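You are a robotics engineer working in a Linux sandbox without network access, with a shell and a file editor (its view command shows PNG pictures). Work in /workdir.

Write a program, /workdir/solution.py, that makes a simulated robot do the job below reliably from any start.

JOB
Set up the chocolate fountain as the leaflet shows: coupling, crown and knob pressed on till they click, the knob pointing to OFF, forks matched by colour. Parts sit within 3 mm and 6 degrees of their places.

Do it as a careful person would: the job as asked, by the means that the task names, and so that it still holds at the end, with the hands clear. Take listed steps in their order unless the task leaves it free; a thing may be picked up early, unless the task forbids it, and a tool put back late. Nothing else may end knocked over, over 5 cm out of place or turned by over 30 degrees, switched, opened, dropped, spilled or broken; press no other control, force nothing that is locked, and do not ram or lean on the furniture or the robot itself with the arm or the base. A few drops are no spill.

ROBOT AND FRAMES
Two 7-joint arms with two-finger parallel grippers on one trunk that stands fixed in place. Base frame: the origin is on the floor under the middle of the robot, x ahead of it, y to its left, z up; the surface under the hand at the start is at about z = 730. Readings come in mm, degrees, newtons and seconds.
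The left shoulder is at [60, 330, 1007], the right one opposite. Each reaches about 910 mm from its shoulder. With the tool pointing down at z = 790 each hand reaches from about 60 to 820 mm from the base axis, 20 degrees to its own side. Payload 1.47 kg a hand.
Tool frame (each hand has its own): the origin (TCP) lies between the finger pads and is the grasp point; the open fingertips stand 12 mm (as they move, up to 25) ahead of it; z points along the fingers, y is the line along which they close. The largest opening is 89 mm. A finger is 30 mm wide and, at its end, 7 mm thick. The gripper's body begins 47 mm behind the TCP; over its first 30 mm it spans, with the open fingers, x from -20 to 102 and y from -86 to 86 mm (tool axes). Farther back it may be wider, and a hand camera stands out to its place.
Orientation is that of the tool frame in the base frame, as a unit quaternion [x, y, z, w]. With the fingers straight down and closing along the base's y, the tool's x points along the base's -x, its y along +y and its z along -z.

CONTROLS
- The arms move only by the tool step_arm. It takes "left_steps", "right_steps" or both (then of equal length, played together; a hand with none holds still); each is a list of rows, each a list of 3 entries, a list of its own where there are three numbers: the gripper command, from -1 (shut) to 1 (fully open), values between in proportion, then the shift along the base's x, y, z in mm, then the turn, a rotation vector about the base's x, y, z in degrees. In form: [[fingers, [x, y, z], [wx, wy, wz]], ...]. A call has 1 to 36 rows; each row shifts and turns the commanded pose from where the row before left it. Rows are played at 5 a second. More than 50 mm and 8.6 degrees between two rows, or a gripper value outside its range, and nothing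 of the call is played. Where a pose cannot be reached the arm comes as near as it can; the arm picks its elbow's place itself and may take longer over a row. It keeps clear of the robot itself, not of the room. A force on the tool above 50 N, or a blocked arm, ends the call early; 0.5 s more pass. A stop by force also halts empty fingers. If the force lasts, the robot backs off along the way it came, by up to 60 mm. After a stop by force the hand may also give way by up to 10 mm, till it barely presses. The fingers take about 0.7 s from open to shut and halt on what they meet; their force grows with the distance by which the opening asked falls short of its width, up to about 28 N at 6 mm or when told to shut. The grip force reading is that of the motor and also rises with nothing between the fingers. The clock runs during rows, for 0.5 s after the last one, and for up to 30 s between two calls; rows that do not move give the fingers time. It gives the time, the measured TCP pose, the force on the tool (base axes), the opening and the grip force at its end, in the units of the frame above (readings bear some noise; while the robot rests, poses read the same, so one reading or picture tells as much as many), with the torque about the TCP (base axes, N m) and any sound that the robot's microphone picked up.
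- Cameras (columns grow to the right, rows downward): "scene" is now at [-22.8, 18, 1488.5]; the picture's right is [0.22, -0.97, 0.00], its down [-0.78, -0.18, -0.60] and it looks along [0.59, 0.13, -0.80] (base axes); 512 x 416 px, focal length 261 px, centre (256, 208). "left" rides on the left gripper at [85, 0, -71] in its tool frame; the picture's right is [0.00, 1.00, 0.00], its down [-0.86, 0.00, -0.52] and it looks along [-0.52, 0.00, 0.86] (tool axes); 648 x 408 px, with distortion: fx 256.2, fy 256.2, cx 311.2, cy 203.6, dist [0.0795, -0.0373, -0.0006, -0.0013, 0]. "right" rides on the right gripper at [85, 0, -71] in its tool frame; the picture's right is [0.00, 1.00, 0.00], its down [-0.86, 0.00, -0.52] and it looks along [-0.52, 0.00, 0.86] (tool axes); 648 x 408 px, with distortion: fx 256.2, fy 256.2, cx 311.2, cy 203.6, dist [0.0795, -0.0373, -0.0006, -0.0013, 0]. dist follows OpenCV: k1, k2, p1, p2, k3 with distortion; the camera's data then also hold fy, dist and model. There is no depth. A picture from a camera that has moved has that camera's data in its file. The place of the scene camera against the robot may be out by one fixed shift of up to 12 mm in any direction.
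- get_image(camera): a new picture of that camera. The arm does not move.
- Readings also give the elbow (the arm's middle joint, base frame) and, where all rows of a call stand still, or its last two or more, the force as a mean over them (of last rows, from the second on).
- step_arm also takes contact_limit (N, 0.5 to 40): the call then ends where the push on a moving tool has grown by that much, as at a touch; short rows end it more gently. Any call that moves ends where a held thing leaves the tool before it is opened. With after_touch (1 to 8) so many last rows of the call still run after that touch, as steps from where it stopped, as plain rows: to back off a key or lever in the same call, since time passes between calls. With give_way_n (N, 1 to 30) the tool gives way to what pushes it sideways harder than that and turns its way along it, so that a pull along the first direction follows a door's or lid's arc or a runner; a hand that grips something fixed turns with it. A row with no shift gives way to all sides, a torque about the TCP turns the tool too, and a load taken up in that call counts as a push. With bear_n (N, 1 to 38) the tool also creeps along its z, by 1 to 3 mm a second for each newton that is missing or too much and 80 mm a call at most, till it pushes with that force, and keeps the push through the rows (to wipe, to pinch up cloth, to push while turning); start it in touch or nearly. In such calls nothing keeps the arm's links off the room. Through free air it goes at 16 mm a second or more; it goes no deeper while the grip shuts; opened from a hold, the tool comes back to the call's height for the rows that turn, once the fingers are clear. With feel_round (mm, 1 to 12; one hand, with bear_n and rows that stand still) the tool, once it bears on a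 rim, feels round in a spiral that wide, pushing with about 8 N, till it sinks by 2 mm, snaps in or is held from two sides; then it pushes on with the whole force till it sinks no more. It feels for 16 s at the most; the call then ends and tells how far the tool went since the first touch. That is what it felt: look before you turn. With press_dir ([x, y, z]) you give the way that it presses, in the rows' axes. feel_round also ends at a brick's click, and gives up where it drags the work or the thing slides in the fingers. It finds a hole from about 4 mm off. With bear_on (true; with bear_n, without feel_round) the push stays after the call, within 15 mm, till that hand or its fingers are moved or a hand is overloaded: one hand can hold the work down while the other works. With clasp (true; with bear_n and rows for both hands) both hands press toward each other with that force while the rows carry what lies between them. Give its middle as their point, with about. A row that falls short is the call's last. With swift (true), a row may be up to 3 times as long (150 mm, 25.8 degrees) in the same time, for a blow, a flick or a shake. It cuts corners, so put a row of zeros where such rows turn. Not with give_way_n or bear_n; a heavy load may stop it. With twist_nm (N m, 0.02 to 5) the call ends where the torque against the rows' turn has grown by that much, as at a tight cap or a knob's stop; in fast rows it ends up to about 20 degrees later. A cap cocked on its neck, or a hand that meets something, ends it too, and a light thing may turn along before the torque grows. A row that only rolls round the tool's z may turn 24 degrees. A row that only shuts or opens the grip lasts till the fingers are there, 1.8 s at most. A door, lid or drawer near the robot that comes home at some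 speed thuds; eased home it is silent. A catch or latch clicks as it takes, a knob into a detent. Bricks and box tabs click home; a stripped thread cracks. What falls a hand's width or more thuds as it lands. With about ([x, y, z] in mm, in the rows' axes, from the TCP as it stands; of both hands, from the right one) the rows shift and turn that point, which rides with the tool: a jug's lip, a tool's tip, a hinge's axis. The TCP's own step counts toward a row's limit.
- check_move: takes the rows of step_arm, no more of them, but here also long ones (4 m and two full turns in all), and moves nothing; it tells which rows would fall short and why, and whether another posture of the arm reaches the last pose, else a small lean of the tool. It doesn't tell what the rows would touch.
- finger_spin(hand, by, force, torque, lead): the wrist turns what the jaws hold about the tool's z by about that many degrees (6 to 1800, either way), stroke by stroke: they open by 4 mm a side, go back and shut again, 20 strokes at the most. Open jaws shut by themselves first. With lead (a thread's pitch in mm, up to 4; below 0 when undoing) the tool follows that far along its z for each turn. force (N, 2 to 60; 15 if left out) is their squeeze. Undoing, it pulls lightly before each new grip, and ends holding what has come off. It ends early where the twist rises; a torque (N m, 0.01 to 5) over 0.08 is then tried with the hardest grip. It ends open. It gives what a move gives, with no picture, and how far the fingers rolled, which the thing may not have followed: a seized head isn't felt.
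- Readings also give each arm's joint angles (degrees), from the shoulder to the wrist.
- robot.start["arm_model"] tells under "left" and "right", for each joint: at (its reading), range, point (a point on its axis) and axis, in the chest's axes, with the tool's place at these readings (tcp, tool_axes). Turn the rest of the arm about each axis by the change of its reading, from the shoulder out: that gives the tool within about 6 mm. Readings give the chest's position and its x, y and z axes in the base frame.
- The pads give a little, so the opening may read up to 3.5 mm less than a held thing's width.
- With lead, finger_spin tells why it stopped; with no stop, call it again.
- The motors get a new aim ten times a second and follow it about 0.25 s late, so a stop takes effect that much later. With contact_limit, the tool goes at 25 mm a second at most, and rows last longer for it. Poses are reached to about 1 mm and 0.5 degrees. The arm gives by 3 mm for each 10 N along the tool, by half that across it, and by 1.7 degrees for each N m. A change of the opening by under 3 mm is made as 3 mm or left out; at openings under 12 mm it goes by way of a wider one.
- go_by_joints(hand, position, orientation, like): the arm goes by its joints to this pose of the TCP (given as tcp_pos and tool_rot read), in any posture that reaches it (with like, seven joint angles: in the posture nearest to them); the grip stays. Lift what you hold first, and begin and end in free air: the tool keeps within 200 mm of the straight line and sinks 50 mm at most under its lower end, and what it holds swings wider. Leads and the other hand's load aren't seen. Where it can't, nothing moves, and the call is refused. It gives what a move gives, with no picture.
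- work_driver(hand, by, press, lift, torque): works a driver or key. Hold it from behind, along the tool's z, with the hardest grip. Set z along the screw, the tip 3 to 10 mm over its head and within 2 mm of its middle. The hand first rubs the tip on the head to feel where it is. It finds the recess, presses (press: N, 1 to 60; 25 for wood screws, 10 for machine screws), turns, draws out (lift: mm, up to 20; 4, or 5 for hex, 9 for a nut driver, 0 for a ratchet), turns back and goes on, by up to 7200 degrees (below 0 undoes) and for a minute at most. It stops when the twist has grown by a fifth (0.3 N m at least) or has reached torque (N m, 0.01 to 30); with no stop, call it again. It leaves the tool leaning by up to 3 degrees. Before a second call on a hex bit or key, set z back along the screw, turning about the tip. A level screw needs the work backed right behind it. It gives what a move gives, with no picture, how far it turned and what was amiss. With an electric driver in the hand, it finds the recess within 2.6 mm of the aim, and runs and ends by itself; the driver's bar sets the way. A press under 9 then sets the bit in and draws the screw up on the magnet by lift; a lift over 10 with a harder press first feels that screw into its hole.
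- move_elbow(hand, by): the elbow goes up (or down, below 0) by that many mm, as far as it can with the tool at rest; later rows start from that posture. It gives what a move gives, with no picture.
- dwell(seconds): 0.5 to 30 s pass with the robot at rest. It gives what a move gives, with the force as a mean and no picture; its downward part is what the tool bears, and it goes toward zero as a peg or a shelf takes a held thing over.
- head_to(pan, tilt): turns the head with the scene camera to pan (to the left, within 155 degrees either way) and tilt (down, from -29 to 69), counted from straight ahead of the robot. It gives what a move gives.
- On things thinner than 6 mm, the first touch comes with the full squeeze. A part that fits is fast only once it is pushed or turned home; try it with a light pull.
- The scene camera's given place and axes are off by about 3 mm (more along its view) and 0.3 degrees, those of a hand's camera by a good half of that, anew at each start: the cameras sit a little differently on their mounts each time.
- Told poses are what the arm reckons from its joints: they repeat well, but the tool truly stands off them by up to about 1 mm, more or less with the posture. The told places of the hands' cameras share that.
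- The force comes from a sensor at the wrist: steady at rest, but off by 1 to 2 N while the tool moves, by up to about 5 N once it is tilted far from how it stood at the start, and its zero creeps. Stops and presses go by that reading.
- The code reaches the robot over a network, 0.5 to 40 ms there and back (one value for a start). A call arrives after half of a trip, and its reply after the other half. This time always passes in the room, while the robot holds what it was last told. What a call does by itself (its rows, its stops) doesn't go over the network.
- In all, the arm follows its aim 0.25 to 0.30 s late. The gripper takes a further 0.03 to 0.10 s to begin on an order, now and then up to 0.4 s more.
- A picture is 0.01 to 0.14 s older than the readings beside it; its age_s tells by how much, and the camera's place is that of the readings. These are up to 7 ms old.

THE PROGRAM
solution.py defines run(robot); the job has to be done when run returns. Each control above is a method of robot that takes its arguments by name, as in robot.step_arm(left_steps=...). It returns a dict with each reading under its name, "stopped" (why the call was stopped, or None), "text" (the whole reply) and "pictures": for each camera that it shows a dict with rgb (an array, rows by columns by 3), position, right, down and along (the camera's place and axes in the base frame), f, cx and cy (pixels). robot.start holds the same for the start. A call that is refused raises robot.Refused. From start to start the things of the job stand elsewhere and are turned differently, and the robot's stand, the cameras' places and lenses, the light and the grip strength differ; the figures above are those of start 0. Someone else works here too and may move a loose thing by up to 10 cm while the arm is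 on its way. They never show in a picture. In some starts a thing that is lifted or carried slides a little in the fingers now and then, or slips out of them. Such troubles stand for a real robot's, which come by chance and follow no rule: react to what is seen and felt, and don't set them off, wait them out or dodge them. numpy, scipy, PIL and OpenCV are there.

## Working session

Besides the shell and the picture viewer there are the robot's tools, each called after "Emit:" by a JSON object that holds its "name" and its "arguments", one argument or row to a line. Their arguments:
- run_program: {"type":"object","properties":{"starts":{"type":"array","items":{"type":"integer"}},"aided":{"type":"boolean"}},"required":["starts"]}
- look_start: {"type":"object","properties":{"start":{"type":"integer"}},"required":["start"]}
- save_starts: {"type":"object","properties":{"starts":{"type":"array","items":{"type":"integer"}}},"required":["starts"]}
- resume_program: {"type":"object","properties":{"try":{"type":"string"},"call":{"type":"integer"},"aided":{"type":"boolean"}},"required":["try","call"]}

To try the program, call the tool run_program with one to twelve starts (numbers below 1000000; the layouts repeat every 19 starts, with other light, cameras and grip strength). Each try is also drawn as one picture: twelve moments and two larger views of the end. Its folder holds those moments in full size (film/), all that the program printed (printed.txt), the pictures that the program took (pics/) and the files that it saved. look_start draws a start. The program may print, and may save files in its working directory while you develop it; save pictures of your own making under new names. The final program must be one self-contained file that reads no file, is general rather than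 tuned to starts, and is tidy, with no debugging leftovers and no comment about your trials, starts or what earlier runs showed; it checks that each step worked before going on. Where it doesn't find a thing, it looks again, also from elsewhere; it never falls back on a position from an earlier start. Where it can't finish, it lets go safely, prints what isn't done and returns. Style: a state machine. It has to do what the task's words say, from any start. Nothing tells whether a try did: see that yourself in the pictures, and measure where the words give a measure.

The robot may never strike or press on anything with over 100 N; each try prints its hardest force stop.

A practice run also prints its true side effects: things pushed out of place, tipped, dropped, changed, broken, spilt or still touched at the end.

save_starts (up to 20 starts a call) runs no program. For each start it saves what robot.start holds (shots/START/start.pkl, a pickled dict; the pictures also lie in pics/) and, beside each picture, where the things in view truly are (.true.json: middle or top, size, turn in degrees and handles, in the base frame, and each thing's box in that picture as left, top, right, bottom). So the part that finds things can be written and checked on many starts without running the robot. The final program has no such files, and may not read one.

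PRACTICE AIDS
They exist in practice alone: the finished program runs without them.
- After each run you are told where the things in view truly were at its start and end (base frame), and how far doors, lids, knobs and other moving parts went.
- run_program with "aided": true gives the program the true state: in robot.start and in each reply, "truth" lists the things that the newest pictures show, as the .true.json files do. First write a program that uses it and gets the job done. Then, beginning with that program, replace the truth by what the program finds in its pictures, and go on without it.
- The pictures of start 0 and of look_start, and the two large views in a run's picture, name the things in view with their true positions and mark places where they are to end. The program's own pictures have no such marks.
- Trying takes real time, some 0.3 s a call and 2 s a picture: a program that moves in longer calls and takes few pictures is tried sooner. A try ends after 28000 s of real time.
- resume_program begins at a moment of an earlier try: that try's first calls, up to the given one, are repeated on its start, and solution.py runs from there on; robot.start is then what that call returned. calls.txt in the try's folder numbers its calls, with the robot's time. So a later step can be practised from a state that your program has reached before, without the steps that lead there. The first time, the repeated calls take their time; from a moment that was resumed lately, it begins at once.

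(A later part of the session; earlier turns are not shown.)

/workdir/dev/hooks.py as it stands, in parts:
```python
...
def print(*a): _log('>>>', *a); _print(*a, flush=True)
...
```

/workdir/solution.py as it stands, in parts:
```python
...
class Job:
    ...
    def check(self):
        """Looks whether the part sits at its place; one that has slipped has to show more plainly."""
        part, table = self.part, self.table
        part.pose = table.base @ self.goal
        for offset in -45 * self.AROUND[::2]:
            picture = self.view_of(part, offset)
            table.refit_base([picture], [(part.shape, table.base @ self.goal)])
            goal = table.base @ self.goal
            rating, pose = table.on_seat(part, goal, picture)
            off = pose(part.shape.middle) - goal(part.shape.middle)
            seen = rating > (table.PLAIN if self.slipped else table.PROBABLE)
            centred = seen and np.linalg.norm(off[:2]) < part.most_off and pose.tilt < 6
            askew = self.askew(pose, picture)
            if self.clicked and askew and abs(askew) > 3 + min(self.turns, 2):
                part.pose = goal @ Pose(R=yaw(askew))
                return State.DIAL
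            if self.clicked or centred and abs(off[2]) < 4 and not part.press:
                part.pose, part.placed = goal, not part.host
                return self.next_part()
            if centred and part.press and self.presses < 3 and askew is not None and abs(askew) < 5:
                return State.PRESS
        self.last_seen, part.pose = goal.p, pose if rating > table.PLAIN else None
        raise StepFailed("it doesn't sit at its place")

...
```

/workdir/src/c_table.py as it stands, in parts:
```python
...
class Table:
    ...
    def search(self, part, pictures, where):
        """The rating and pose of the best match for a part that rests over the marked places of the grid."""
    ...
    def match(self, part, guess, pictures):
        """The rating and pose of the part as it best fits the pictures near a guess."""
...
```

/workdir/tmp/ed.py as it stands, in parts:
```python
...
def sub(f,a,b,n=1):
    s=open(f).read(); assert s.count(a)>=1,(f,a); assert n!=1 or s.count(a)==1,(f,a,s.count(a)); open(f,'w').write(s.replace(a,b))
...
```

```bash
cd /workdir/runs; grep -n -i "stopped in\|force on the tool \(rose\|went\)\|above" 027_start242/log.txt | cut -c1-330 | head; echo; grep -n -B14 -A6 "fingers met" 027_start237/log.txt | cut -c1-300; echo; grep -n -B8 -A40 "left the tool" 027_start222/log.txt | cut -c1-260 | head -80
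```

```text
17:   #52 109s step r {'contact_limit': 4.0} p[572.1 204.7 791.5] F[ 0.7  0.9 -1.6] o28.9 j[11, 69, 52, 69, -35, 43, -39] ['stopped in row 17 (right hand): TOUCH']
19:   #53 112s step r {'contact_limit': 12} p[572.3 204.7 785.9] F[-0.4  0.4  1.2] o28.9 j[11, 69, 51, 69, -35, 42, -39] ['stopped in row 12 (right hand): TOUCH']
41:   #99 192s step l {'contact_limit': 14} p[666.1 208.9 847.4] F[-0.6 -0.1  1.9] o0.0 j[29, 37, -22, 88, 16, 58, -13] ['stopped in row 23 (left hand): TOUCH']
49:   #111 217s step l {'contact_limit': 14} p[667.1 207.5 847.1] F[-0.8  0.   1.6] o0.0 j[28, 37, -22, 88, 15, 57, -13] ['stopped in row 23 (left hand): TOUCH']
52:   #116 230s step l {'contact_limit': 38} p[669.1 207.3 842.3] F[-1.1 -0.2  2.1] o0.0 j[28, 38, -21, 88, 15, 56, -12] ['heard: snap', 'stopped in row 17 (left hand): the force on the tool passed its limit at 50 N (the readings are from after the stop); the commanded pose is now the me']
68:   #137 264s step l {'contact_limit': 4.0} p[670.7 211.6 822.7] F[ 0.2 -0.4 -0.3] o58.5 j[42, 39, -34, 97, 20, 44, 34] ['stopped in row 33 (left hand): TOUCH']
85:   #160 303s step l {'contact_limit': 4.0} p[663.  209.8 888.5] F[ 0.3 -0.3  0.1] o22.6 j[28, 20, -18, 116, 40, 20, -49] ['stopped in row 36 (left hand): TOUCH']
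100:   #187 359s step r {'contact_limit': 4} p[ 487.  -396.9  765.7] F[-0.2  0.5  0.1] o38.1 j[60, 35, -61, 134, 29, 36, 67] ['stopped in row 26 (right hand): TOUCH']
116:   #216 434s step r {'contact_limit': 4.0} p[651.9 201.7 896.4] F[ 3.   0.3 -0.5] o37.4 j[60, 51, -24, 88, -1, -13, 22] ['stopped in row 32 (right hand): TOUCH']
153:   #266 530s step r {'contact_limit': 4.0} p[660.3 204.4 900.2] F[ 2.2  0.8 -0.6] o46.2 j[3, 72, 68, 71, -88, 35, 33] ['stopped in row 21 (right hand): TOUCH']

195-   aim held [-11.4   0.1  22.2] [ 28.6  -0.3 -49.6] [581.8  59.5 779.2] t0.6 err[ 0.8 -0.5 -3.8] tt1 base[656.8 165.5 730.6] -6.6 err[ 0.4 -0. ]
196-SEAT marshmallows [#329 p79 613s real 1215s]
197-   #331 619s step l {'contact_limit': 4.0} p[581.8  59.2 782.5] F[-0.1  0.4  0.2] o54.5 j[-38, 95, 90, 120, -124, 86, 77] ['stopped in row 15 (left hand): TOUCH']
198-   left -0.3
199-CHECK marshmallows [#333 p79 621s real 1231s]
200-   on_seat 0.82 off[ 0.3 -0.4 -0.4] t0.7
201-   goal [582.6  59.9 758. ] t0.2 err[ 0.6  0.9 -2. ] tt0 clicked False State.FIND [([739.0, 782.0], -65.0)]
202-FIND green fork [#336 p80 624s real 1238s]
203-   search green fork 0.57 [729.9 386.9 800.6] t3.2 err[ 0.9  0.9 -0.4] tt3 1s
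204-   recognise green fork 0.57 [729.9 386.9 800.6] t3.2 err[ 0.9  0.9 -0.4] tt3 1s
205-   [729.9 386.9 800.6] t3.2 err[ 0.9  0.9 -0.4] tt3 plan left c0.4 lean30 az18>11 short0.0
206-PICK green fork [#341 p82 632s real 1253s]
207-    check_move every row is in reach
208-   #348 646s step l {'contact_limit': 6} p[722.8 386.4 842. ] F[-0.2  0.6 -0.8] o24.5 j[-55, 53, 62, 103, -91, 42, 70] 
209:>>> green fork: the fingers met something
210-FIND green fork [#350 p83 648s real 1272s]
211-   search green fork 0.61 [730.1 386.5 800.8] t3.3 err[ 1.1  0.5 -0.2] tt3 1s
212-   recognise green fork 0.61 [730.  386.6 800.8] t3.3 err[ 1.   0.6 -0.2] tt3 2s
213-   [730.  386.6 800.8] t3.3 err[ 1.   0.6 -0.2] tt3 plan left c0.4 lean30 az11>4 short0.0
214-PICK green fork [#355 p85 652s real 1280s]
215-    check_move every row is in reach

79-   search tower 0.43 [ 652.4 -435.8  792.3] t0.0 err[ 0.4  0.2 -0.7] tt0 1s
80-   recognise tower 0.43 [ 652.4 -435.9  792.3] t0.0 err[ 0.4  0.1 -0.7] tt0 1s
81-   [ 652.4 -435.9  792.3] t0.0 err[ 0.4  0.1 -0.7] tt0 plan right c0.6 lean30 az0>12 short0.0
82-PICK tower [#160 p39 303s real 734s]
83-    check_move every row is in reach
84-   #165 311s step r {'contact_limit': 6} p[ 651.1 -435.5  835.1] F[-0.3 -0.2  0.4] o49.7 j[-73, 48, 64, 116, -80, 28, 40] 
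85-   [ 652.4 -435.8  792. ] t0.2 err[ 0.4  0.2 -1. ] tt0 open 37.6 held [-20.9   0.   38.7] [ 28.8  -0.2 -49.5]
86-CARRY tower [#167 p40 314s real 748s]
87:   #168 316s step r  p[ 628.7 -331.9  922.2] F[-0.3  0.   0.5] o0.0 j[-78, 37, 82, 124, -67, 34, 43] ['stopped in row 7 (right hand): the held thing left the tool; the commanded pose is now the measured one']
88:>>> tower: stopped in row 7 (right hand): the held thing left the tool; the commanded pose is now the measured one
89-SEARCH tower [#170 p40 318s real 755s]
90-   search tower 0.38 [ 650.2 -495.8  752.9] t96.2 err[ 0.2  0.2 -0.1] tt96 3s
91-   [ 650.2 -495.8  752.9] t96.2 err[ 0.2  0.2 -0.1] tt96
92-FIND tower [#178 p44 324s real 771s]
93-   search tower 0.36 [ 650.5 -495.3  753.2] t96.0 err[0.5 0.7 0.2] tt96 2s
94-   search tower 0.36 [ 650.5 -495.3  753.2] t96.0 err[0.5 0.7 0.2] tt96 2s
95-   recognise tower 0.37 [ 650.5 -495.4  753.1] t95.8 err[0.5 0.6 0.1] tt96 4s
96-   [ 650.5 -495.4  753.1] t95.8 err[0.5 0.6 0.1] tt96 plan right c4.5 lean60 az-77>29 short0.0
97-PICK tower [#186 p48 334s real 791s]
98-    check_move every row is in reach
99-   #193 350s step r {'contact_limit': 6} p[ 648.7 -533.7  765.8] F[0.3 0.6 0.6] o49.7 j[-71, 77, 66, 77, -30, 64, 66] 
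100-   [ 650.1 -493.8  752.7] t95.9 err[ 0.1  2.2 -0.3] tt96 open 37.6 held [-23.9   0.   34.9] [ 49.6   0.  -28.7]
101-CARRY tower [#195 p49 354s real 815s]
102-   aim held [-24.1   0.1  34.6] [ 49.6   0.3 -28.7] [ 549.9   46.8 1024.8] t0.6 err[-0.1 -0.2 -1.2] tt1 base[592.5  71.9 730.3] -3.4 err[-1.   0.2]
103->>> tower: the right arm can't get there
104-PUT_DOWN tower [#198 p50 363s real 831s]
105-   #200 375s step r {'contact_limit': 4} p[ 648.6 -533.6  766.4] F[0.2 0.3 0.9] o37.6 j[-71, 78, 66, 77, -30, 64, 66] ['stopped in row 26 (right hand): TOUCH']
106-FIND tower [#202 p50 378s real 852s]
107-SURVEY tower [#202 p50 378s real 852s]
108-   base[592.9  72.  730.1] -3.2 err[-0.6  0.2] [array([602.4, 371. ]), array([ 599.6, -244.3])] [Calibration(shift=array([ 0.9, -0.3, -0.3]), warmth=np.float32(0.50166404)), Calibration(shift=array([ 1.4, -1.2, -1. ]), warmth=np.float32(0.5122413))]
109-   tower [ 650 -494  753] t96; large tier [ 685 -189  753] t0; middle tier [ 552 -179  753] t0; small tier [ 517 -425  743] t0; crown [ 512 -308  749] t0; raspberries [647 487 759] t0; marshmallows [416 434 749] t0; green fork [729 286 802] t2; blue fork [
110-FIND tower [#236 p62 421s real 924s]
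111-   search tower 0.38 [ 653.3 -494.   752.7] t95.7 err[ 0.3  1.  -0.3] tt96 2s
112-   search tower 0.38 [ 653.3 -494.   752.7] t95.7 err[ 0.3  1.  -0.3] tt96 2s
113-   recognise tower 0.38 [ 653.3 -494.   752.7] t95.7 err[ 0.3  1.  -0.3] tt96 4s
114-   [ 653.3 -494.   752.7] t95.7 err[ 0.3  1.  -0.3] tt96 plan right c4.6 lean55 az-75>1 short0.0
115-PICK tower [#246 p66 444s real 954s]
116-    check_move every row is in reach
117-   #251 458s step r {'contact_limit': 6} p[ 649.1 -528.5  771.2] F[0.2 0.5 0.6] o50.0 j[-71, 82, 70, 74, -31, 69, 66] 
118-   [ 652.5 -494.3  753.2] t95.9 err[-0.5  0.7  0.2] tt96 open 38.0 held [-13.    0.   37.1] [ 47.   -0.1 -32.8]
119-CARRY tower [#253 p67 461s real 972s]
120-   aim held [-12.7  -0.   38. ] [ 46.6   0.2 -33.3] [ 543.6   71.7 1025. ] t0.8 err[-0.4 -0.3  1. ] tt1 base[592.8  72.7 729.8] -3.4 err[-0.6  1. ]
121-   aim held [-13.   -0.   38.1] [ 46.8   0.4 -33. ] [ 593.3   72.3 1022.7] t0.4 err[0.3 0.3 0.7] tt0 base[592.9  73.  729.9] -3.5 err[-0.5  1.4]
122-SEAT tower [#257 p69 470s real 989s]
123-   #259 480s step r {'contact_limit': 4.0} p[569.   72.8 993.8] F[-0.3 -0.7 -0.7] o37.6 j[-78, -29, 115, 112, -41, 18, 84] 
124-   #260 488s step r {'contact_limit': 4.0} p[568.9  72.6 936. ] F[-0.3 -0.7 -0.7] o37.6 j[-80, -38, 115, 115, -40, 11, 90] 
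125-   #261 495s step r {'contact_limit': 4.0} p[569.2  72.5 891.1] F[-0.4 -0.5  1. ] o37.6 j[-82, -45, 116, 115, -40, 6, 95] ['stopped in row 31 (right hand): TOUCH']
126-   left 1.7
127-CHECK tower [#263 p69 497s real 1019s]
128-   on_seat 0.43 off[ 0.8  0.9 -0.3] t0.4
```

```bash
cd /workdir/runs; sed -n 22,60p 027_start242/log.txt | cut -c1-300; echo; grep -n "#34[4-9] \|#350 " 027_start237/moves.txt | cut -c1-250; grep -n "^34[4-9]\|^ *34[4-9]" 027_start237/calls.txt | cut -c1-250
```

```text
   #58 121s step r {'contact_limit': 21} p[572.1 204.8 784.5] F[-5.5 -7.  16.1] o28.9 j[11, 70, 51, 69, -34, 42, -40] ['heard: snap']
CHECK knob [#61 p17 124s real 442s]
   on_seat 0.62 off[ 0.2 -0.   1.2] t0.3
   goal [572.1 204.3 759.5] t0.0 err[0.1 0.3 0.5] tt0 clicked True State.FIND [([750.0, 768.0], -87.0)]
FIND coupling [#64 p18 128s real 448s]
   search coupling 0.51 [460.  -11.7 750.2] t92.3 err[0.  0.3 0.2] tt90 1s
   recognise coupling 0.51 [460.  -11.7 750.2] t92.3 err[0.  0.3 0.2] tt90 2s
   [460.  -11.7 750.2] t92.3 err[0.  0.3 0.2] tt90 plan right c11.8 lean80 az-54>22 short4.5
PICK coupling [#74 p22 142s real 477s]
    check_move every row is in reach
   #79 152s step r {'contact_limit': 6} p[460.1 -13.7 769.6] F[ 0.2  0.2 -0.2] o33.3 j[-10, 36, 46, 118, -22, 38, 102] 
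   [459.3 -11.3 749.2] t91.7 err[-0.7  0.7 -0.8] tt90 open 20.7 held [ 1.5 -0.  20.8] [ 56.4   0.1 -10. ]
CARRY coupling [#81 p23 155s real 496s]
   aim held [ 1.3  0.1 20.3] [ 55.9   0.1 -12.6] [630.8 194.8 870.9] t2.7 err[ 1.8 -0.2 -1.1] tt2 base[664.6 208.6 730.7] 3.0 err[ 0.1 -0.6]
   aim held [ 1.2  0.2 20.2] [ 55.7   0.1 -13.5] [665.3 208.9 842.1] t0.9 err[ 1.3 -0.1 -0.9] tt1 base[664.7 208.7 730.8] 3.0 err[ 0.3 -0.5]
SEAT coupling [#86 p25 163s real 517s]
   #88 169s step r {'contact_limit': 12} p[647.4 202.1 811.8] F[ 2.9 -1.9  7.1] o20.7 j[34, 58, 18, 80, -144, 46, 142] 
   left 3.7
PRESS coupling [#91 p25 172s real 535s]
   #99 192s step l {'contact_limit': 14} p[666.1 208.9 847.4] F[-0.6 -0.1  1.9] o0.0 j[29, 37, -22, 88, 16, 58, -13] ['stopped in row 23 (left hand): TOUCH']
   #100 196s step l {'contact_limit': 22} p[666.5 207.7 845.7] F[-1.8 -0.5 16.9] o0.0 j[29, 38, -22, 88, 16, 57, -13] 
   #102 200s step l {'contact_limit': 30} p[667.9 208.2 845.5] F[-8.1  0.2 24.1] o0.0 j[28, 38, -22, 87, 16, 58, -13] 
   #104 204s step l {'contact_limit': 38} p[668.5 207.4 845.3] F[-6.8  0.6 28.6] o0.0 j[28, 38, -22, 88, 16, 57, -13] 
CHECK coupling [#106 p25 206s real 587s]
   on_seat 0.61 off[0.1 0.9 0.9] t2.1
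   goal [664.8 208.1 804.4] t0.0 err[-0.2 -0.9 -4.6] tt0 clicked False State.PRESS [([795.0, 823.0], -155.0)]
PRESS coupling [#108 p26 208s real 592s]
   #111 217s step l {'contact_limit': 14} p[667.1 207.5 847.1] F[-0.8  0.   1.6] o0.0 j[28, 37, -22, 88, 15, 57, -13] ['stopped in row 23 (left hand): TOUCH']
   #112 220s step l {'contact_limit': 22} p[668.8 207.2 845.7] F[-3.5  0.3 18.9] o0.0 j[28, 38, -22, 87, 15, 58, -13] 
   #114 225s step l {'contact_limit': 30} p[669.3 207.2 845.5] F[-6.   0.1 23. ] o0.0 j[28, 38, -21, 87, 16, 57, -13] 
   #116 230s step l {'contact_limit': 38} p[669.1 207.3 842.3] F[-1.1 -0.2  2.1] o0.0 j[28, 38, -21, 88, 15, 56, -12] ['heard: snap', 'stopped in row 17 (left hand): the force on the tool passed its limit at 50 N (the readings are from after the stop); the commanded pose is now the me']
CHECK coupling [#117 p26 231s real 627s]
   on_seat 0.66 off[-0.   0.  -0.1] t2.0
   goal [664.9 208.  804.4] t0.0 err[-0.1 -1.   0.4] tt0 clicked True State.FIND [([790.0, 818.0], -153.0)]
FIND basin [#119 p27 233s real 631s]
   search basin 0.69 [611.9 498.9 760.1] t0.0 err[ 0.9 -1.1  1.1] tt0 1s
   recognise basin 0.69 [611.9 498.9 760.1] t0.0 err[ 0.9 -1.1  1.1] tt0 2s
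   [611.9 498.9 760.1] t0.0 err[ 0.9 -1.1  1.1] tt0 plan left c2.2 lean10 az30>33 short0.0
PICK basin [#123 p29 238s real 642s]

251:   #344 641s step l  p[723.6 385.7 900.6] F[-0.1  0.6 -0.2] o88.3 j[-58, 49, 69, 103, -84, 46, 64] 
252:   #347 642s step l  p[723.1 384.3 895. ] F[ 0.2  0.9 -0.3] o24.5 j[-58, 50, 69, 103, -84, 46, 65] 
253:   #348 646s step l {'contact_limit': 6} p[722.8 386.4 842. ] F[-0.2  0.6 -0.8] o24.5 j[-55, 53, 62, 103, -91, 42, 70] 
254:   #349 647s step l  p[722.8 386.8 841.1] F[-0.1  0.5  0. ] o24.5 j[-55, 53, 62, 103, -91, 42, 70] 
255:   #350 648s step l  p[722.6 387.8 880.9] F[-0.1  0.4 -0.2] o24.5 j[-57, 50, 67, 103, -86, 44, 66] 
344:344 640.6 s step_arm
345:345 640.6 s check_move
346:346 640.7 s get_image
347:347 642.5 s step_arm
348:348 645.7 s step_arm
349:349 646.6 s step_arm
```

```bash
cd /workdir/runs; for f in 016_start*/log.txt 02[4-7]_start*/log.txt; do python3 - "$f" <<'E'
import sys,re
L=open(sys.argv[1]).read().split('\n'); out=[]; on=False
for l in L:
    if re.match(r'^[A-Z_]+ ',l):
        on=l.startswith(('PRESS','SEAT coupling','SEAT crown','SEAT knob'))
        if on: out.append('| '+l.split('[')[0][:1]+l.split()[1][:3])
    elif on and 'contact_limit' in l:
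        m=re.search(r"limit': ([\d.]+)\} p\[(.*?)\] F\[(.*?)\]",l); F=[float(x) for x in m[3].split()]
        s='*' if 'snap' in l else ''
        if 'TOUCH' in l: out.append(f"{float(m[1]):.0f}T{s}")
        elif '50 N' in l: out.append(f"{float(m[1]):.0f}!50{s}")
        else: out.append(f"{float(m[1]):.0f}:{F[2]:.0f}/{(F[0]**2+F[1]**2)**.5:.0f}{s}")
print(sys.argv[1][:12],' '.join(out))
E
done
```

```text
016_start20/ | Skno 4:0/0 | Skno 4T 4T 4T 4T 4T 4T 12T 15T 18T* | Scou 12T | Pcou 14T 22:15/2* | Scro 4T 12:11/3*
016_start21/ | Skno 4T 12T 15T 18T 21:19/8* | Scou 12:10/1 | Pcou 14T 22:17/2 30:21/2 38:24/4 | Pcou 14T 22:18/2 30:16/2* | Scro 4T 4T 4T 4T 12:11/5*
016_start22/ | Skno 4T 12T 15T 18T* | Scou 12:7/1 | Pcou 14T 22:14/0* | Scro 4T 12:11/1*
016_start23/ | Skno 4T 12T 15T* | Scou 12T | Pcou 14T 22:22/4* | Scro 4T 4T 4T 4T 4T 4T | Scro 4T 4T 4T 4T 4T 4T | Scro 4T 4T 4T 12:12/3*
016_start24/ | Skno 4T 12T 15T* | Scou 12:7/2 | Pcou 14T 22:17/2* | Scro 4T 12:11/2*
016_start25/ | Skno 4T 12T 15T 18T* | Scou 12T | Pcou 14T 22:18/2 30:18/4* | Scro 4T 12:10/3*
016_start26/ | Skno 4T 12T 15T 18T* | Scou 12T | Pcou 14T 22:16/2* | Scro 4T 12T*
024_start27/ | Skno 4T 12T 15T* | Scou 12T | Pcou 14T 22:18/2* | Scro 4T 8T*
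024_start28/ | Skno 4T 12T 15T* | Scou 12:8/2 | Pcou 14T 22:16/3* | Scro 4T*
024_start29/ | Skno 4T 12T 15T* | Scou 12T | Pcou 14T 22T* | Scro 4T 8T*
024_start31/ | Skno 4T 12T 15T* | Scou 12T 12T 15T 18T* | Scro 4T 12:13/3*
024_start33/ | Skno 4T 12:10/4 15:13/8 18:14/9 21:16/9* | Scou 12:8/5 | Pcou 14T 22:18/3 30:16/1* | Scro 4T 12:9/3*
024_start35/ | Skno 4T 8T 8T 12T 15T 18T 21T 24T
024_start36/ | Skno 4T 8T 12T 15T 18T* | Scou 12T 12T 15T 18T* | Scro 4T 8T*
025_start216 | Skno 4T 12T 15T 18T* | Scou 12:10/3 | Pcou 14T 22:20/2 30:25/5 38:28/6 | Pcou 14T 22:21/2 30:26/4 38:30/5 | Pcou 14T 22:20/2 | Scro 4T 12:11/1*
025_start217 | Skno 4T 12T 15T 18T* | Scou 12T | Pcou 14T 22:18/4* | Scro 4T 8T*
025_start218 | Skno 4T 12T 15T* | Scou 12:8/3 | Pcou 14T 22:16/3* | Scro 4T 12:10/3*
025_start35/ | Skno 4T 12T 15T 18T 21T* | Scou 12T 12T 15T 18T* | Scro 4T 8T*
026_start219 | Skno 4T 12T 15T* | Scou 12:11/3 | Pcou 14T 22:21/3 30:27/8 38:31/8 | Pcou 14T 22:16/3* | Scro 4T 12T*
026_start220 | Skno 4T 12T 15T* | Scou 12:11/1 | Pcou 14T 22:22/4 30:28/5 38:32/6 | Pcou 14T 22:16/4* | Scro 4T 12:9/3*
026_start222 | Skno 4T 12T 15:15/4 18:16/5* | Scou 12:11/3 | Pcou 14T 22:15/3*
026_start225 | Skno 4T 12T 15T* | Scou 12:9/2 | Pcou 14:14/1 22:18/3 30:21/3 38:25/6 | Pcou 14T 22:17/1 30:16/1* | Scro 4T 12:10/2*
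026_start226 | Skno 4T 8T 12T 15T 18T* | Scou 12T 12T 15T* | Scro 4T 12:12/3*
027_start222 | Skno 4T 12T 15T 18T* | Scou 12:10/3 | Pcou 14T 22:14/2* | Scro 4T 12:12/2*
027_start232 | Skno 4T 8T 12T 15T* | Scou 12T | Pcou 14T 22:21/3* | Scro 4T 8T*
027_start237 | Skno 4T 12T 15T* | Scou 12:7/3 | Pcou 14T 22:14/1* | Scro 4T 12:11/3*
027_start242 | Skno 4T 12T 15:12/3 18:14/6 21:16/9* | Scou 12:7/3 | Pcou 14T 22:17/2 30:24/8 38:29/7 | Pcou 14T 22:19/4 30:23/6 38!50* | Scro 4T 12:9/2*
027_start35/ | Skno 4T 12T 15T 18T* | Scou 12:6/1 | Pcou 14:13/2 22:16/2 30:15/2* | Scro 4T 8T*
```

```bash
cd /workdir/tmp; python3 - <<'E'
from ed import *
sub(F,'self.presses < 3','self.presses < 4')
E
cd ..; ./build.sh; awk 'length>120{print FILENAME": "FNR}' solution.py; python3 - <<'E'
import ast,re,collections
s=open('/workdir/solution.py').read(); t=ast.parse(s)
names=set()
for n in ast.walk(t):
    if isinstance(n,(ast.FunctionDef,ast.ClassDef)): names.add(n.name)
    if isinstance(n,ast.Name) and isinstance(n.ctx,ast.Store): names.add(n.id)
    if isinstance(n,ast.Attribute) and isinstance(n.ctx,ast.Store): names.add(n.attr)
    if isinstance(n,(ast.Import,ast.ImportFrom)): names|={a.asname or a.name for a in n.names}
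    if isinstance(n,ast.arg): names.add(n.arg)
print([n for n in names if len(re.findall(r'\b'+n+r'\b',s))<2])
print(re.findall(r'.*(?:open\(|truth|pickle|debug|trial).*',s))
E
sed -n 1,312p src/b_vision.py
```

```text
2279 solution.py
['check', 'carry', '__matmul__', 'pick', '__call__', 'dial']
['def free_to_open(pose, way, things):', '            self.arm.rise(free_to_open(self.arm.pose, UP, self.obstacles()).p[2])', '        above = free_to_open(tool.shifted(out * height), out, self.obstacles())']
# ---------------------------------------------------------------- pictures

CAMERA = np.array([85.0, 0.0, -71.0])


def fingertip(opening):
    """How far the fingertips stand ahead of the TCP; the fingers swing on 55 mm links."""
    return np.sqrt(55 ** 2 - (opening / 2 - 9) ** 2) - 30


def corners(x, y, z):
    return np.array(np.meshgrid(x, y, z), float).reshape(3, -1).T


@dataclass
class Calibration:
    """A hand camera's offset from its mount (camera axes) and how warm it shows wood."""
    shift: np.ndarray = field(default_factory=lambda: np.zeros(3))
    warmth: float = 0.6


class Picture:
    """A hand camera's picture, freed of lens distortion."""

    BINS = 8

    def __init__(self, data, tool, opening, calibration):
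        self.tool, self.opening, self.calibration = tool, opening, calibration
        self.focal = np.array([data["f"], data.get("fy", data["f"])])
        self.centre = np.array([data["cx"], data["cy"]])
        axes = np.array([data["right"], data["down"], data["along"]], float).T
        self.camera = Pose(tool(CAMERA) + axes @ calibration.shift, axes)
        self.eye = self.camera.p
        self.lens = np.array([[self.focal[0], 0, self.centre[0]], [0, self.focal[1], self.centre[1]], [0, 0, 1]])
        self.size = np.array(data["rgb"].shape[1::-1])
        u, v = cv2.initUndistortRectifyMap(self.lens, np.array(data.get("dist", [0] * 5), float), None, self.lens,
                                           tuple(self.size), cv2.CV_32FC1)
        self.valid = np.pad(((u > 2) & (v > 2) & (u < self.size[0] - 3) & (v < self.size[1] - 16))[2:-2, 2:-2], 2)
        sharp = cv2.remap(data["rgb"], u, v, cv2.INTER_CUBIC, borderMode=cv2.BORDER_REPLICATE)
        self.rgb = cv2.GaussianBlur(sharp.astype(np.float32), (0, 0), 0.6)

    def project(self, points):
        q = self.camera.local(points)
        return q[..., :2] / np.maximum(q[..., 2:], 1) * self.focal + self.centre

    def ray(self, pixels):
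        flat = (np.asarray(pixels, float) - self.centre) / self.focal
        return unit(np.concatenate([flat, np.ones_like(flat[..., :1])], -1) @ self.camera.R.T)

    def on_level(self, pixels, height):
        ray = self.ray(pixels)
        return self.eye + ray * (height - self.eye[2]) / np.minimum(ray[..., 2:], -1e-3)

    def cells(self, pixels):
        return tuple(np.clip(pixels[..., k] + 0.5, 0, int(self.size[k]) - 1).astype(int) for k in (1, 0))

    def at(self, layer, pixels):
        return layer[self.cells(pixels)]

    def share(self, colour, pixels):
        return self.at(self.colours[colour], pixels).astype(np.float32)

    @cached_property
    def fingers(self):
        """The pixels that the camera's own fingers cover."""
        mask = np.zeros(self.valid.shape, np.uint8)
        gap, tip = self.opening / 2, fingertip(self.opening)
        solids = [corners([-15, 16], [gap, gap + 7.5], [tip - 42, tip - 1]),
                  corners([-10, 9], [gap + 2, gap + 13], [tip - 45, tip - 7]),
                  np.vstack([corners([-16, 18], [gap + 4, gap + 14], [tip - 55, tip - 41]),
                             corners([-16, 16], [0.7 * gap + 5, 0.6 * gap + 48], [tip - 75, tip - 74])])]
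        for solid in solids:
            for side in (1, -1):
                hull = cv2.convexHull(self.project(self.tool(solid * [1, side, 1])).astype(np.int32))
                cv2.fillConvexPoly(mask, hull, 1)
        return cv2.dilate(mask, np.ones((3, 3))) > 0

    def shows(self, points, others=()):
        """For each point, whether it is in the picture and behind neither a finger nor another thing."""
        pixels = self.project(points)
        between = np.abs(self.tool.local(points)[..., 1]) < self.opening / 2 - 0.5
        seen = self.at(self.valid, pixels) & (between | ~self.at(self.fingers, pixels))
        for shape, pose in others:
            seen[seen] = ~shape.hides(pose.local(points[seen]), pose.local(self.eye))
        return seen

    @property
    def chroma(self):
        """Warmth (red against blue) and greenness (green against the other two) of each pixel."""
        r, g, b = np.log(cv2.GaussianBlur(self.rgb, (0, 0), 0.7) + 4).transpose(2, 0, 1)
        return r - b, g - (r + b) / 2

    @cached_property
    def colours(self):
        """For each colour, how well each pixel matches it, from 0 to 1."""
        warm, green = self.chroma
        warm = warm - (self.calibration.warmth - 0.55)
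        wood = ramp(warm, 0.22, 0.40) * ramp(green, -0.25, -0.12) * ramp(green, 0.36, 0.24)
        light = self.rgb.mean(2) + 4
        light = light / np.percentile(light[wood > 0.5], 70) if (wood > 0.5).sum() > 500 else light / 110
        plain = (1 - wood) * ramp(np.abs(green), 0.3, 0.15) * ramp(warm, -0.5, -0.3)
        red = ramp(green, -0.2, -0.35) * ramp(warm, 0.2, 0.4)
        layers = dict(wood=wood, light=light, steel=plain, white=plain * ramp(light, 0.5, 0.9),
                      black=np.maximum(plain * ramp(light, 0.8, 0.45), ramp(light, 0.3, 0.15)),
                      red=red, blue=ramp(warm, -0.55, -0.8), any=1 - wood,
                      yellow=ramp(green, 0.25, 0.4) * ramp(warm, 0.6, 0.9),
                      green=ramp(green, 0.25, 0.4) * ramp(warm, 0.4, 0.1))
        return {colour: layer.astype(np.float16) for colour, layer in layers.items()}

    @cached_property
    def edge_layers(self):
        """For each of BINS directions, how clear an edge across it lies within a pixel or so, from 0 to 255."""
        level = cv2.GaussianBlur(self.rgb.mean(2), (0, 0), 1.5) + 20
        du, dv = (cv2.Sobel(self.rgb, -1, *order, scale=1 / 8) / level[..., None] for order in ((1, 0), (0, 1)))
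        a, b = (du * du - dv * dv).mean(2), 2 * (du * dv).mean(2)
        energy = np.hypot(a, b) + 1e-9
        layers = []
        for angle in np.arange(self.BINS) * 2 * np.pi / self.BINS:
            aligned = np.maximum((a * np.cos(angle) + b * np.sin(angle)) / energy, 0) ** 2
            layer = np.round(255 * aligned * clarity(np.sqrt(energy))).astype(np.uint8)
            layers.append(cv2.dilate(layer, cv2.getStructuringElement(cv2.MORPH_CROSS, (3, 3))))
        return np.dstack(layers)

    def bins(self, directions):
        """The edge layer that belongs to each normal."""
        return np.round(np.arctan2(directions[..., 1], directions[..., 0]) / np.pi * self.BINS).astype(int) % self.BINS

    def new_edges(self, others):
        """The edge layers without the edges of the fingers and of known things."""
        known = np.zeros(self.edge_layers.shape, np.uint8)
        for shape, pose in others:
            _, pixels, normals, _ = self.outline(shape, pose)
            for near in (-1, 0, 1):
                known[(*self.cells(pixels), (self.bins(normals) + near) % self.BINS)] = 1
        return self.edge_layers * (1 - cv2.dilate(known, np.ones((5, 5)))) * (self.valid & ~self.fingers)[..., None]

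    def nearest_edges(self, pixels, normals, span):
        """Offset along each normal to the likeliest edge within span pixels, and its clarity."""
        steps = np.arange(-span - 1, span + 1.1, 0.5)
        along = normals[:, ::-1] * [1, -1]
        grid = (pixels[:, None, None] + steps[:, None] * normals[:, None, None]
                + np.array([-1, 0, 1])[:, None, None] * along[:, None, None]).astype(np.float32)
        flat = grid.reshape(-1, len(steps), 2)
        strip = cv2.remap(self.rgb, flat[..., 0], flat[..., 1], cv2.INTER_LINEAR, borderMode=cv2.BORDER_REPLICATE)
        strip = strip.reshape(len(pixels), 3, len(steps), 3).mean(1)
        slope = np.sqrt(((strip[:, 2:] - strip[:, :-2]) ** 2).mean(2))
        before, here, after = slope[:, :-2], slope[:, 1:-1], slope[:, 2:]
        clear = clarity(here / (strip[:, 2:-2].mean(2) + 20)) * ((here > before) & (here >= after))
        offsets = steps[2:-2] + 0.25 * (before - after) / np.minimum(before - 2 * here + after, -1e-6)
        chosen = np.arange(len(pixels)), (clear * np.sqrt(here) * np.exp(-(steps[2:-2] / span) ** 2)).argmax(1)
        return np.clip(offsets[chosen], -span, span), clear[chosen]

    def outline(self, shape, pose, others=()):
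        """The visible edge points of a posed shape, their pixels, picture normals and weights."""
        eye = pose.local(self.eye)
        points, tangents, weights = shape.edges(eye)
        seen = self.shows(pose(points), others)
        seen[seen] = ~shape.hides(points[seen], eye)
        points, tangents = pose(points[seen]), tangents[seen] @ pose.R.T
        pixels = self.project(points)
        normals = unit(self.project(points + 0.1 * tangents) - pixels)[:, ::-1] * [1, -1]
        return points, pixels, normals, weights[seen]


def ramp(x, zero, one):
    return np.clip((x - zero) / (one - zero), 0, 1)


def clarity(contrast):
    return contrast ** 2 / (contrast ** 2 + 0.045 ** 2)


def calibrate(pictures):
    """Finds where a camera truly sits from the outline of its open fingers, and its colour cast."""
    gap = pictures[0].opening / 2 + 0.5
    rims = [([11, gap, 11.1], [-11, gap, 11.1], 10), ([-14.9, gap, 7], [-14.9, gap, -20], 14),
            ([16, gap + 3.5, 10], [16, gap + 6.5, 10], 4), ([16, gap + 6.9, 10], [16, gap + 6.9, -2], 8)]
    points, tangents, _ = joined([line(np.multiply(a, [1, side, 1]), np.multiply(b, [1, side, 1]), count)
                                  for a, b, count in rims for side in (1, -1)])
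    first = pictures[0]
    pixels = first.project(first.tool(points))
    normals = unit(first.project(first.tool(points + tangents)) - pixels)[:, ::-1] * [1, -1]
    inside = first.project(first.tool(np.outer(np.sign(points[:, 1]), [0, gap + 2, 0]) + [3, 0, 0]))
    normals *= np.sign(((pixels - inside) * normals).sum(1))[:, None]
    light = np.max([picture.rgb @ np.float32([1, 0, -0.7]) for picture in pictures], axis=0)
    slopes = [cv2.Sobel(light, -1, *order, scale=1 / 8) for order in ((1, 0), (0, 1))]
    shift = np.zeros(3)
    for spread, blur in (([6, 6, 11], 1.5), ([1, 1, 2], 0.5), ([0.2, 0.2, 0.4], 0.5)):
        shifts = shift + corners(*(np.linspace(-s, s, 17) for s in spread))
        seen = first.project(first.tool(points) - (shifts @ first.camera.R.T)[:, None]).astype(np.float32)
        rise = sum(cv2.remap(cv2.GaussianBlur(slope, (0, 0), blur), seen[..., 0], seen[..., 1], cv2.INTER_CUBIC)
                   * normals[:, k] for k, slope in enumerate(slopes))
        shift = shifts[np.sqrt(np.maximum(rise, 0)).mean(1).argmax()]
    warm, green = np.concatenate([np.array(picture.chroma)[:, picture.valid] for picture in pictures], axis=1)
    return Calibration(shift, np.percentile(warm[(warm > 0.35) & (green > 0) & (green < 0.2)], 30))


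# ---------------------------------------------------------------- fitting shapes to pictures

FREE = (20, 20, 20, 25, 25, 0.01)
STANDING = (20, 20, 0.5, 0.1, 0.1, 10)
GRIPPED, SLID = (3, 0.3, 0.4, 0.5, 1.5, 0.01), (3, 0.3, 3, 0.5, 5, 0.01)
SPANS = (6, 5, 4, 3, 2, 1.5, 1.5)                # how many pixels off an edge is looked for, round by round


def best(*matches):
    """Of pairs of a rating and a pose, the best rated."""
    return max(matches, key=lambda match: match[0], default=(0, None))


def fit(shape, expected, pictures, slack, others=(), axes=None, level=None):
    """Moves a shape till its edges lie on those in the pictures.

    slack tells how far it is likely to lie from the expected pose: three shifts and three
    turns, along the given axes (its own if left out). With a level, it rests on that level.
    """
    pose, axes = expected, np.kron(np.eye(2), expected.R if axes is None else axes)
    stiffness = axes @ np.diag(np.r_[slack[:3], np.radians(slack[3:])] ** -2.0) @ axes.T
    for span in SPANS:
        pivot = pose(shape.middle)
        rows, gaps, trust = [], [], []
        for picture in pictures:
            points, pixels, normals, weights = picture.outline(shape, pose, others)
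            if len(points) < 8:
                continue
            offsets, clear = picture.nearest_edges(pixels, normals, span)
            gain = np.stack([((picture.project(points + 0.1 * step) - pixels) * normals).sum(1) * 10
                             for step in np.eye(3)], axis=1)
            rows.append(np.hstack([gain, np.cross(points - pivot, gain)]))
            gaps.append(offsets)
            trust.append(weights * clear * min(1.0, 60 / weights.sum()))
        if not rows:
            break
        if level is not None:
            foot = pose(shape.lowest(pose.R))
            rows.append([np.r_[UP, np.cross(foot - pivot, UP)] / 4])
            gaps.append([(level - foot[2]) / 4])
            trust.append([30.0])
        rows, gaps, trust = np.vstack(rows), np.concatenate(gaps), np.concatenate(trust)
        back = np.r_[expected(shape.middle) - pivot, Rotation.from_matrix(expected.R @ pose.R.T).as_rotvec()]
        step = np.zeros(6)
        for scale in (span, span / 2, span / 3):
            weighted = rows.T * trust / (1 + ((gaps - rows @ step) / scale) ** 2)
            step = np.linalg.solve(weighted @ rows + stiffness, weighted @ gaps + stiffness @ back)
        pose = pose.turned(Rotation.from_rotvec(step[3:]).as_matrix(), pivot).shifted(step[:3])
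    return pose


def edge_support(shape, pose, pictures, others=()):
    """The share of a shape's visible edges that the pictures show, from 0 to 1."""
    found, total = 0.0, 6.0
    for picture in pictures:
        _, pixels, normals, weights = picture.outline(shape, pose, others)
        if len(pixels):
            offsets, clear = picture.nearest_edges(pixels, normals, 1.5)
            found += weights @ (clear * np.exp(-(offsets / 1.2) ** 2))
            total += weights.sum()
    return found / total


def colour_support(shape, pose, colour, pictures, others=()):
    """The share of a shape's visible surface that has its colour; steel mirrors the table at its sides."""
    found, total = 0.0, 1.0
    points, normals = shape.skin
    for picture in pictures:
        eye = pose.local(picture.eye)
        facing = (normals * unit(eye - points)).sum(1)
        if colour == "steel":
            facing *= normals @ pose.R[2] > 0.5
        seen = (facing > 0.2) & picture.shows(pose(points), others) & ~shape.hides(points, eye)
        found += facing[seen] @ picture.share(colour, picture.project(pose(points[seen])))
        total += facing[seen].sum()
    return found / total


def surround_support(shape, pose, pictures, others=()):
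    """The share of wood in a band round a shape's outline, where no known thing covers the table."""
    found, total = 6.0, 8.0
    for picture in pictures:
        pixels = picture.project(pose(shape.rims[0]))
        directions = unit(np.c_[np.cos(np.arange(24) * np.pi / 12), np.sin(np.arange(24) * np.pi / 12)])
        band = pixels[(pixels @ directions.T).argmax(0)] + 4 * directions
        seen = picture.shows(picture.on_level(band, TABLE + BOARD_HEIGHT + 2), others)
        found += picture.share("wood", band)[seen].sum()
        total += seen.sum()
    return found / total


def fruit_share(pose, pictures):
    """How much of what a cup holds is red."""
    points = pose(corners(np.linspace(-13, 13, 6), np.linspace(-13, 13, 6), [35]))
    red = [picture.share("red", picture.project(points))[picture.shows(points)] for picture in pictures]
    return np.concatenate(red).sum() / max(sum(map(len, red)), 1)


def showing_top(pose, pictures):
    """Those pictures in which a part's top faces the camera."""
    return [picture for picture in pictures if angle_between(pose.axis, picture.eye - pose.p) < 72]


def along_mark(shape, pose, pictures):
    """The knob's pose, turned about its axis till its x runs along the red mark; None if no mark shows."""
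    top = corners(*[np.arange(-13, 13.1, 0.5)] * 2, [shape.height])
    top = top[np.hypot(top[:, 0], top[:, 1]) < 12.5]
    red, pictures = np.zeros(len(top)), showing_top(pose, pictures)
    for picture in pictures:
        pixels = picture.project(pose(top)).astype(np.float32)[None]
        r, g, _ = cv2.remap(picture.rgb, pixels[..., 0], pixels[..., 1], cv2.INTER_LINEAR)[0].T
        share = (r - g) / (r + 10)
        red += (share - np.median(share)) / len(pictures)
    if red.max() < 0.2:
        return None
```

```bash
cd /workdir; mkdir -p tmp/src_v12; cp src/*.py tmp/src_v12/; cp solution.py tmp/final_v12.py; md5sum solution.py
```

```text
e63d05c0fd65265eb771eac148248b05  solution.py
```

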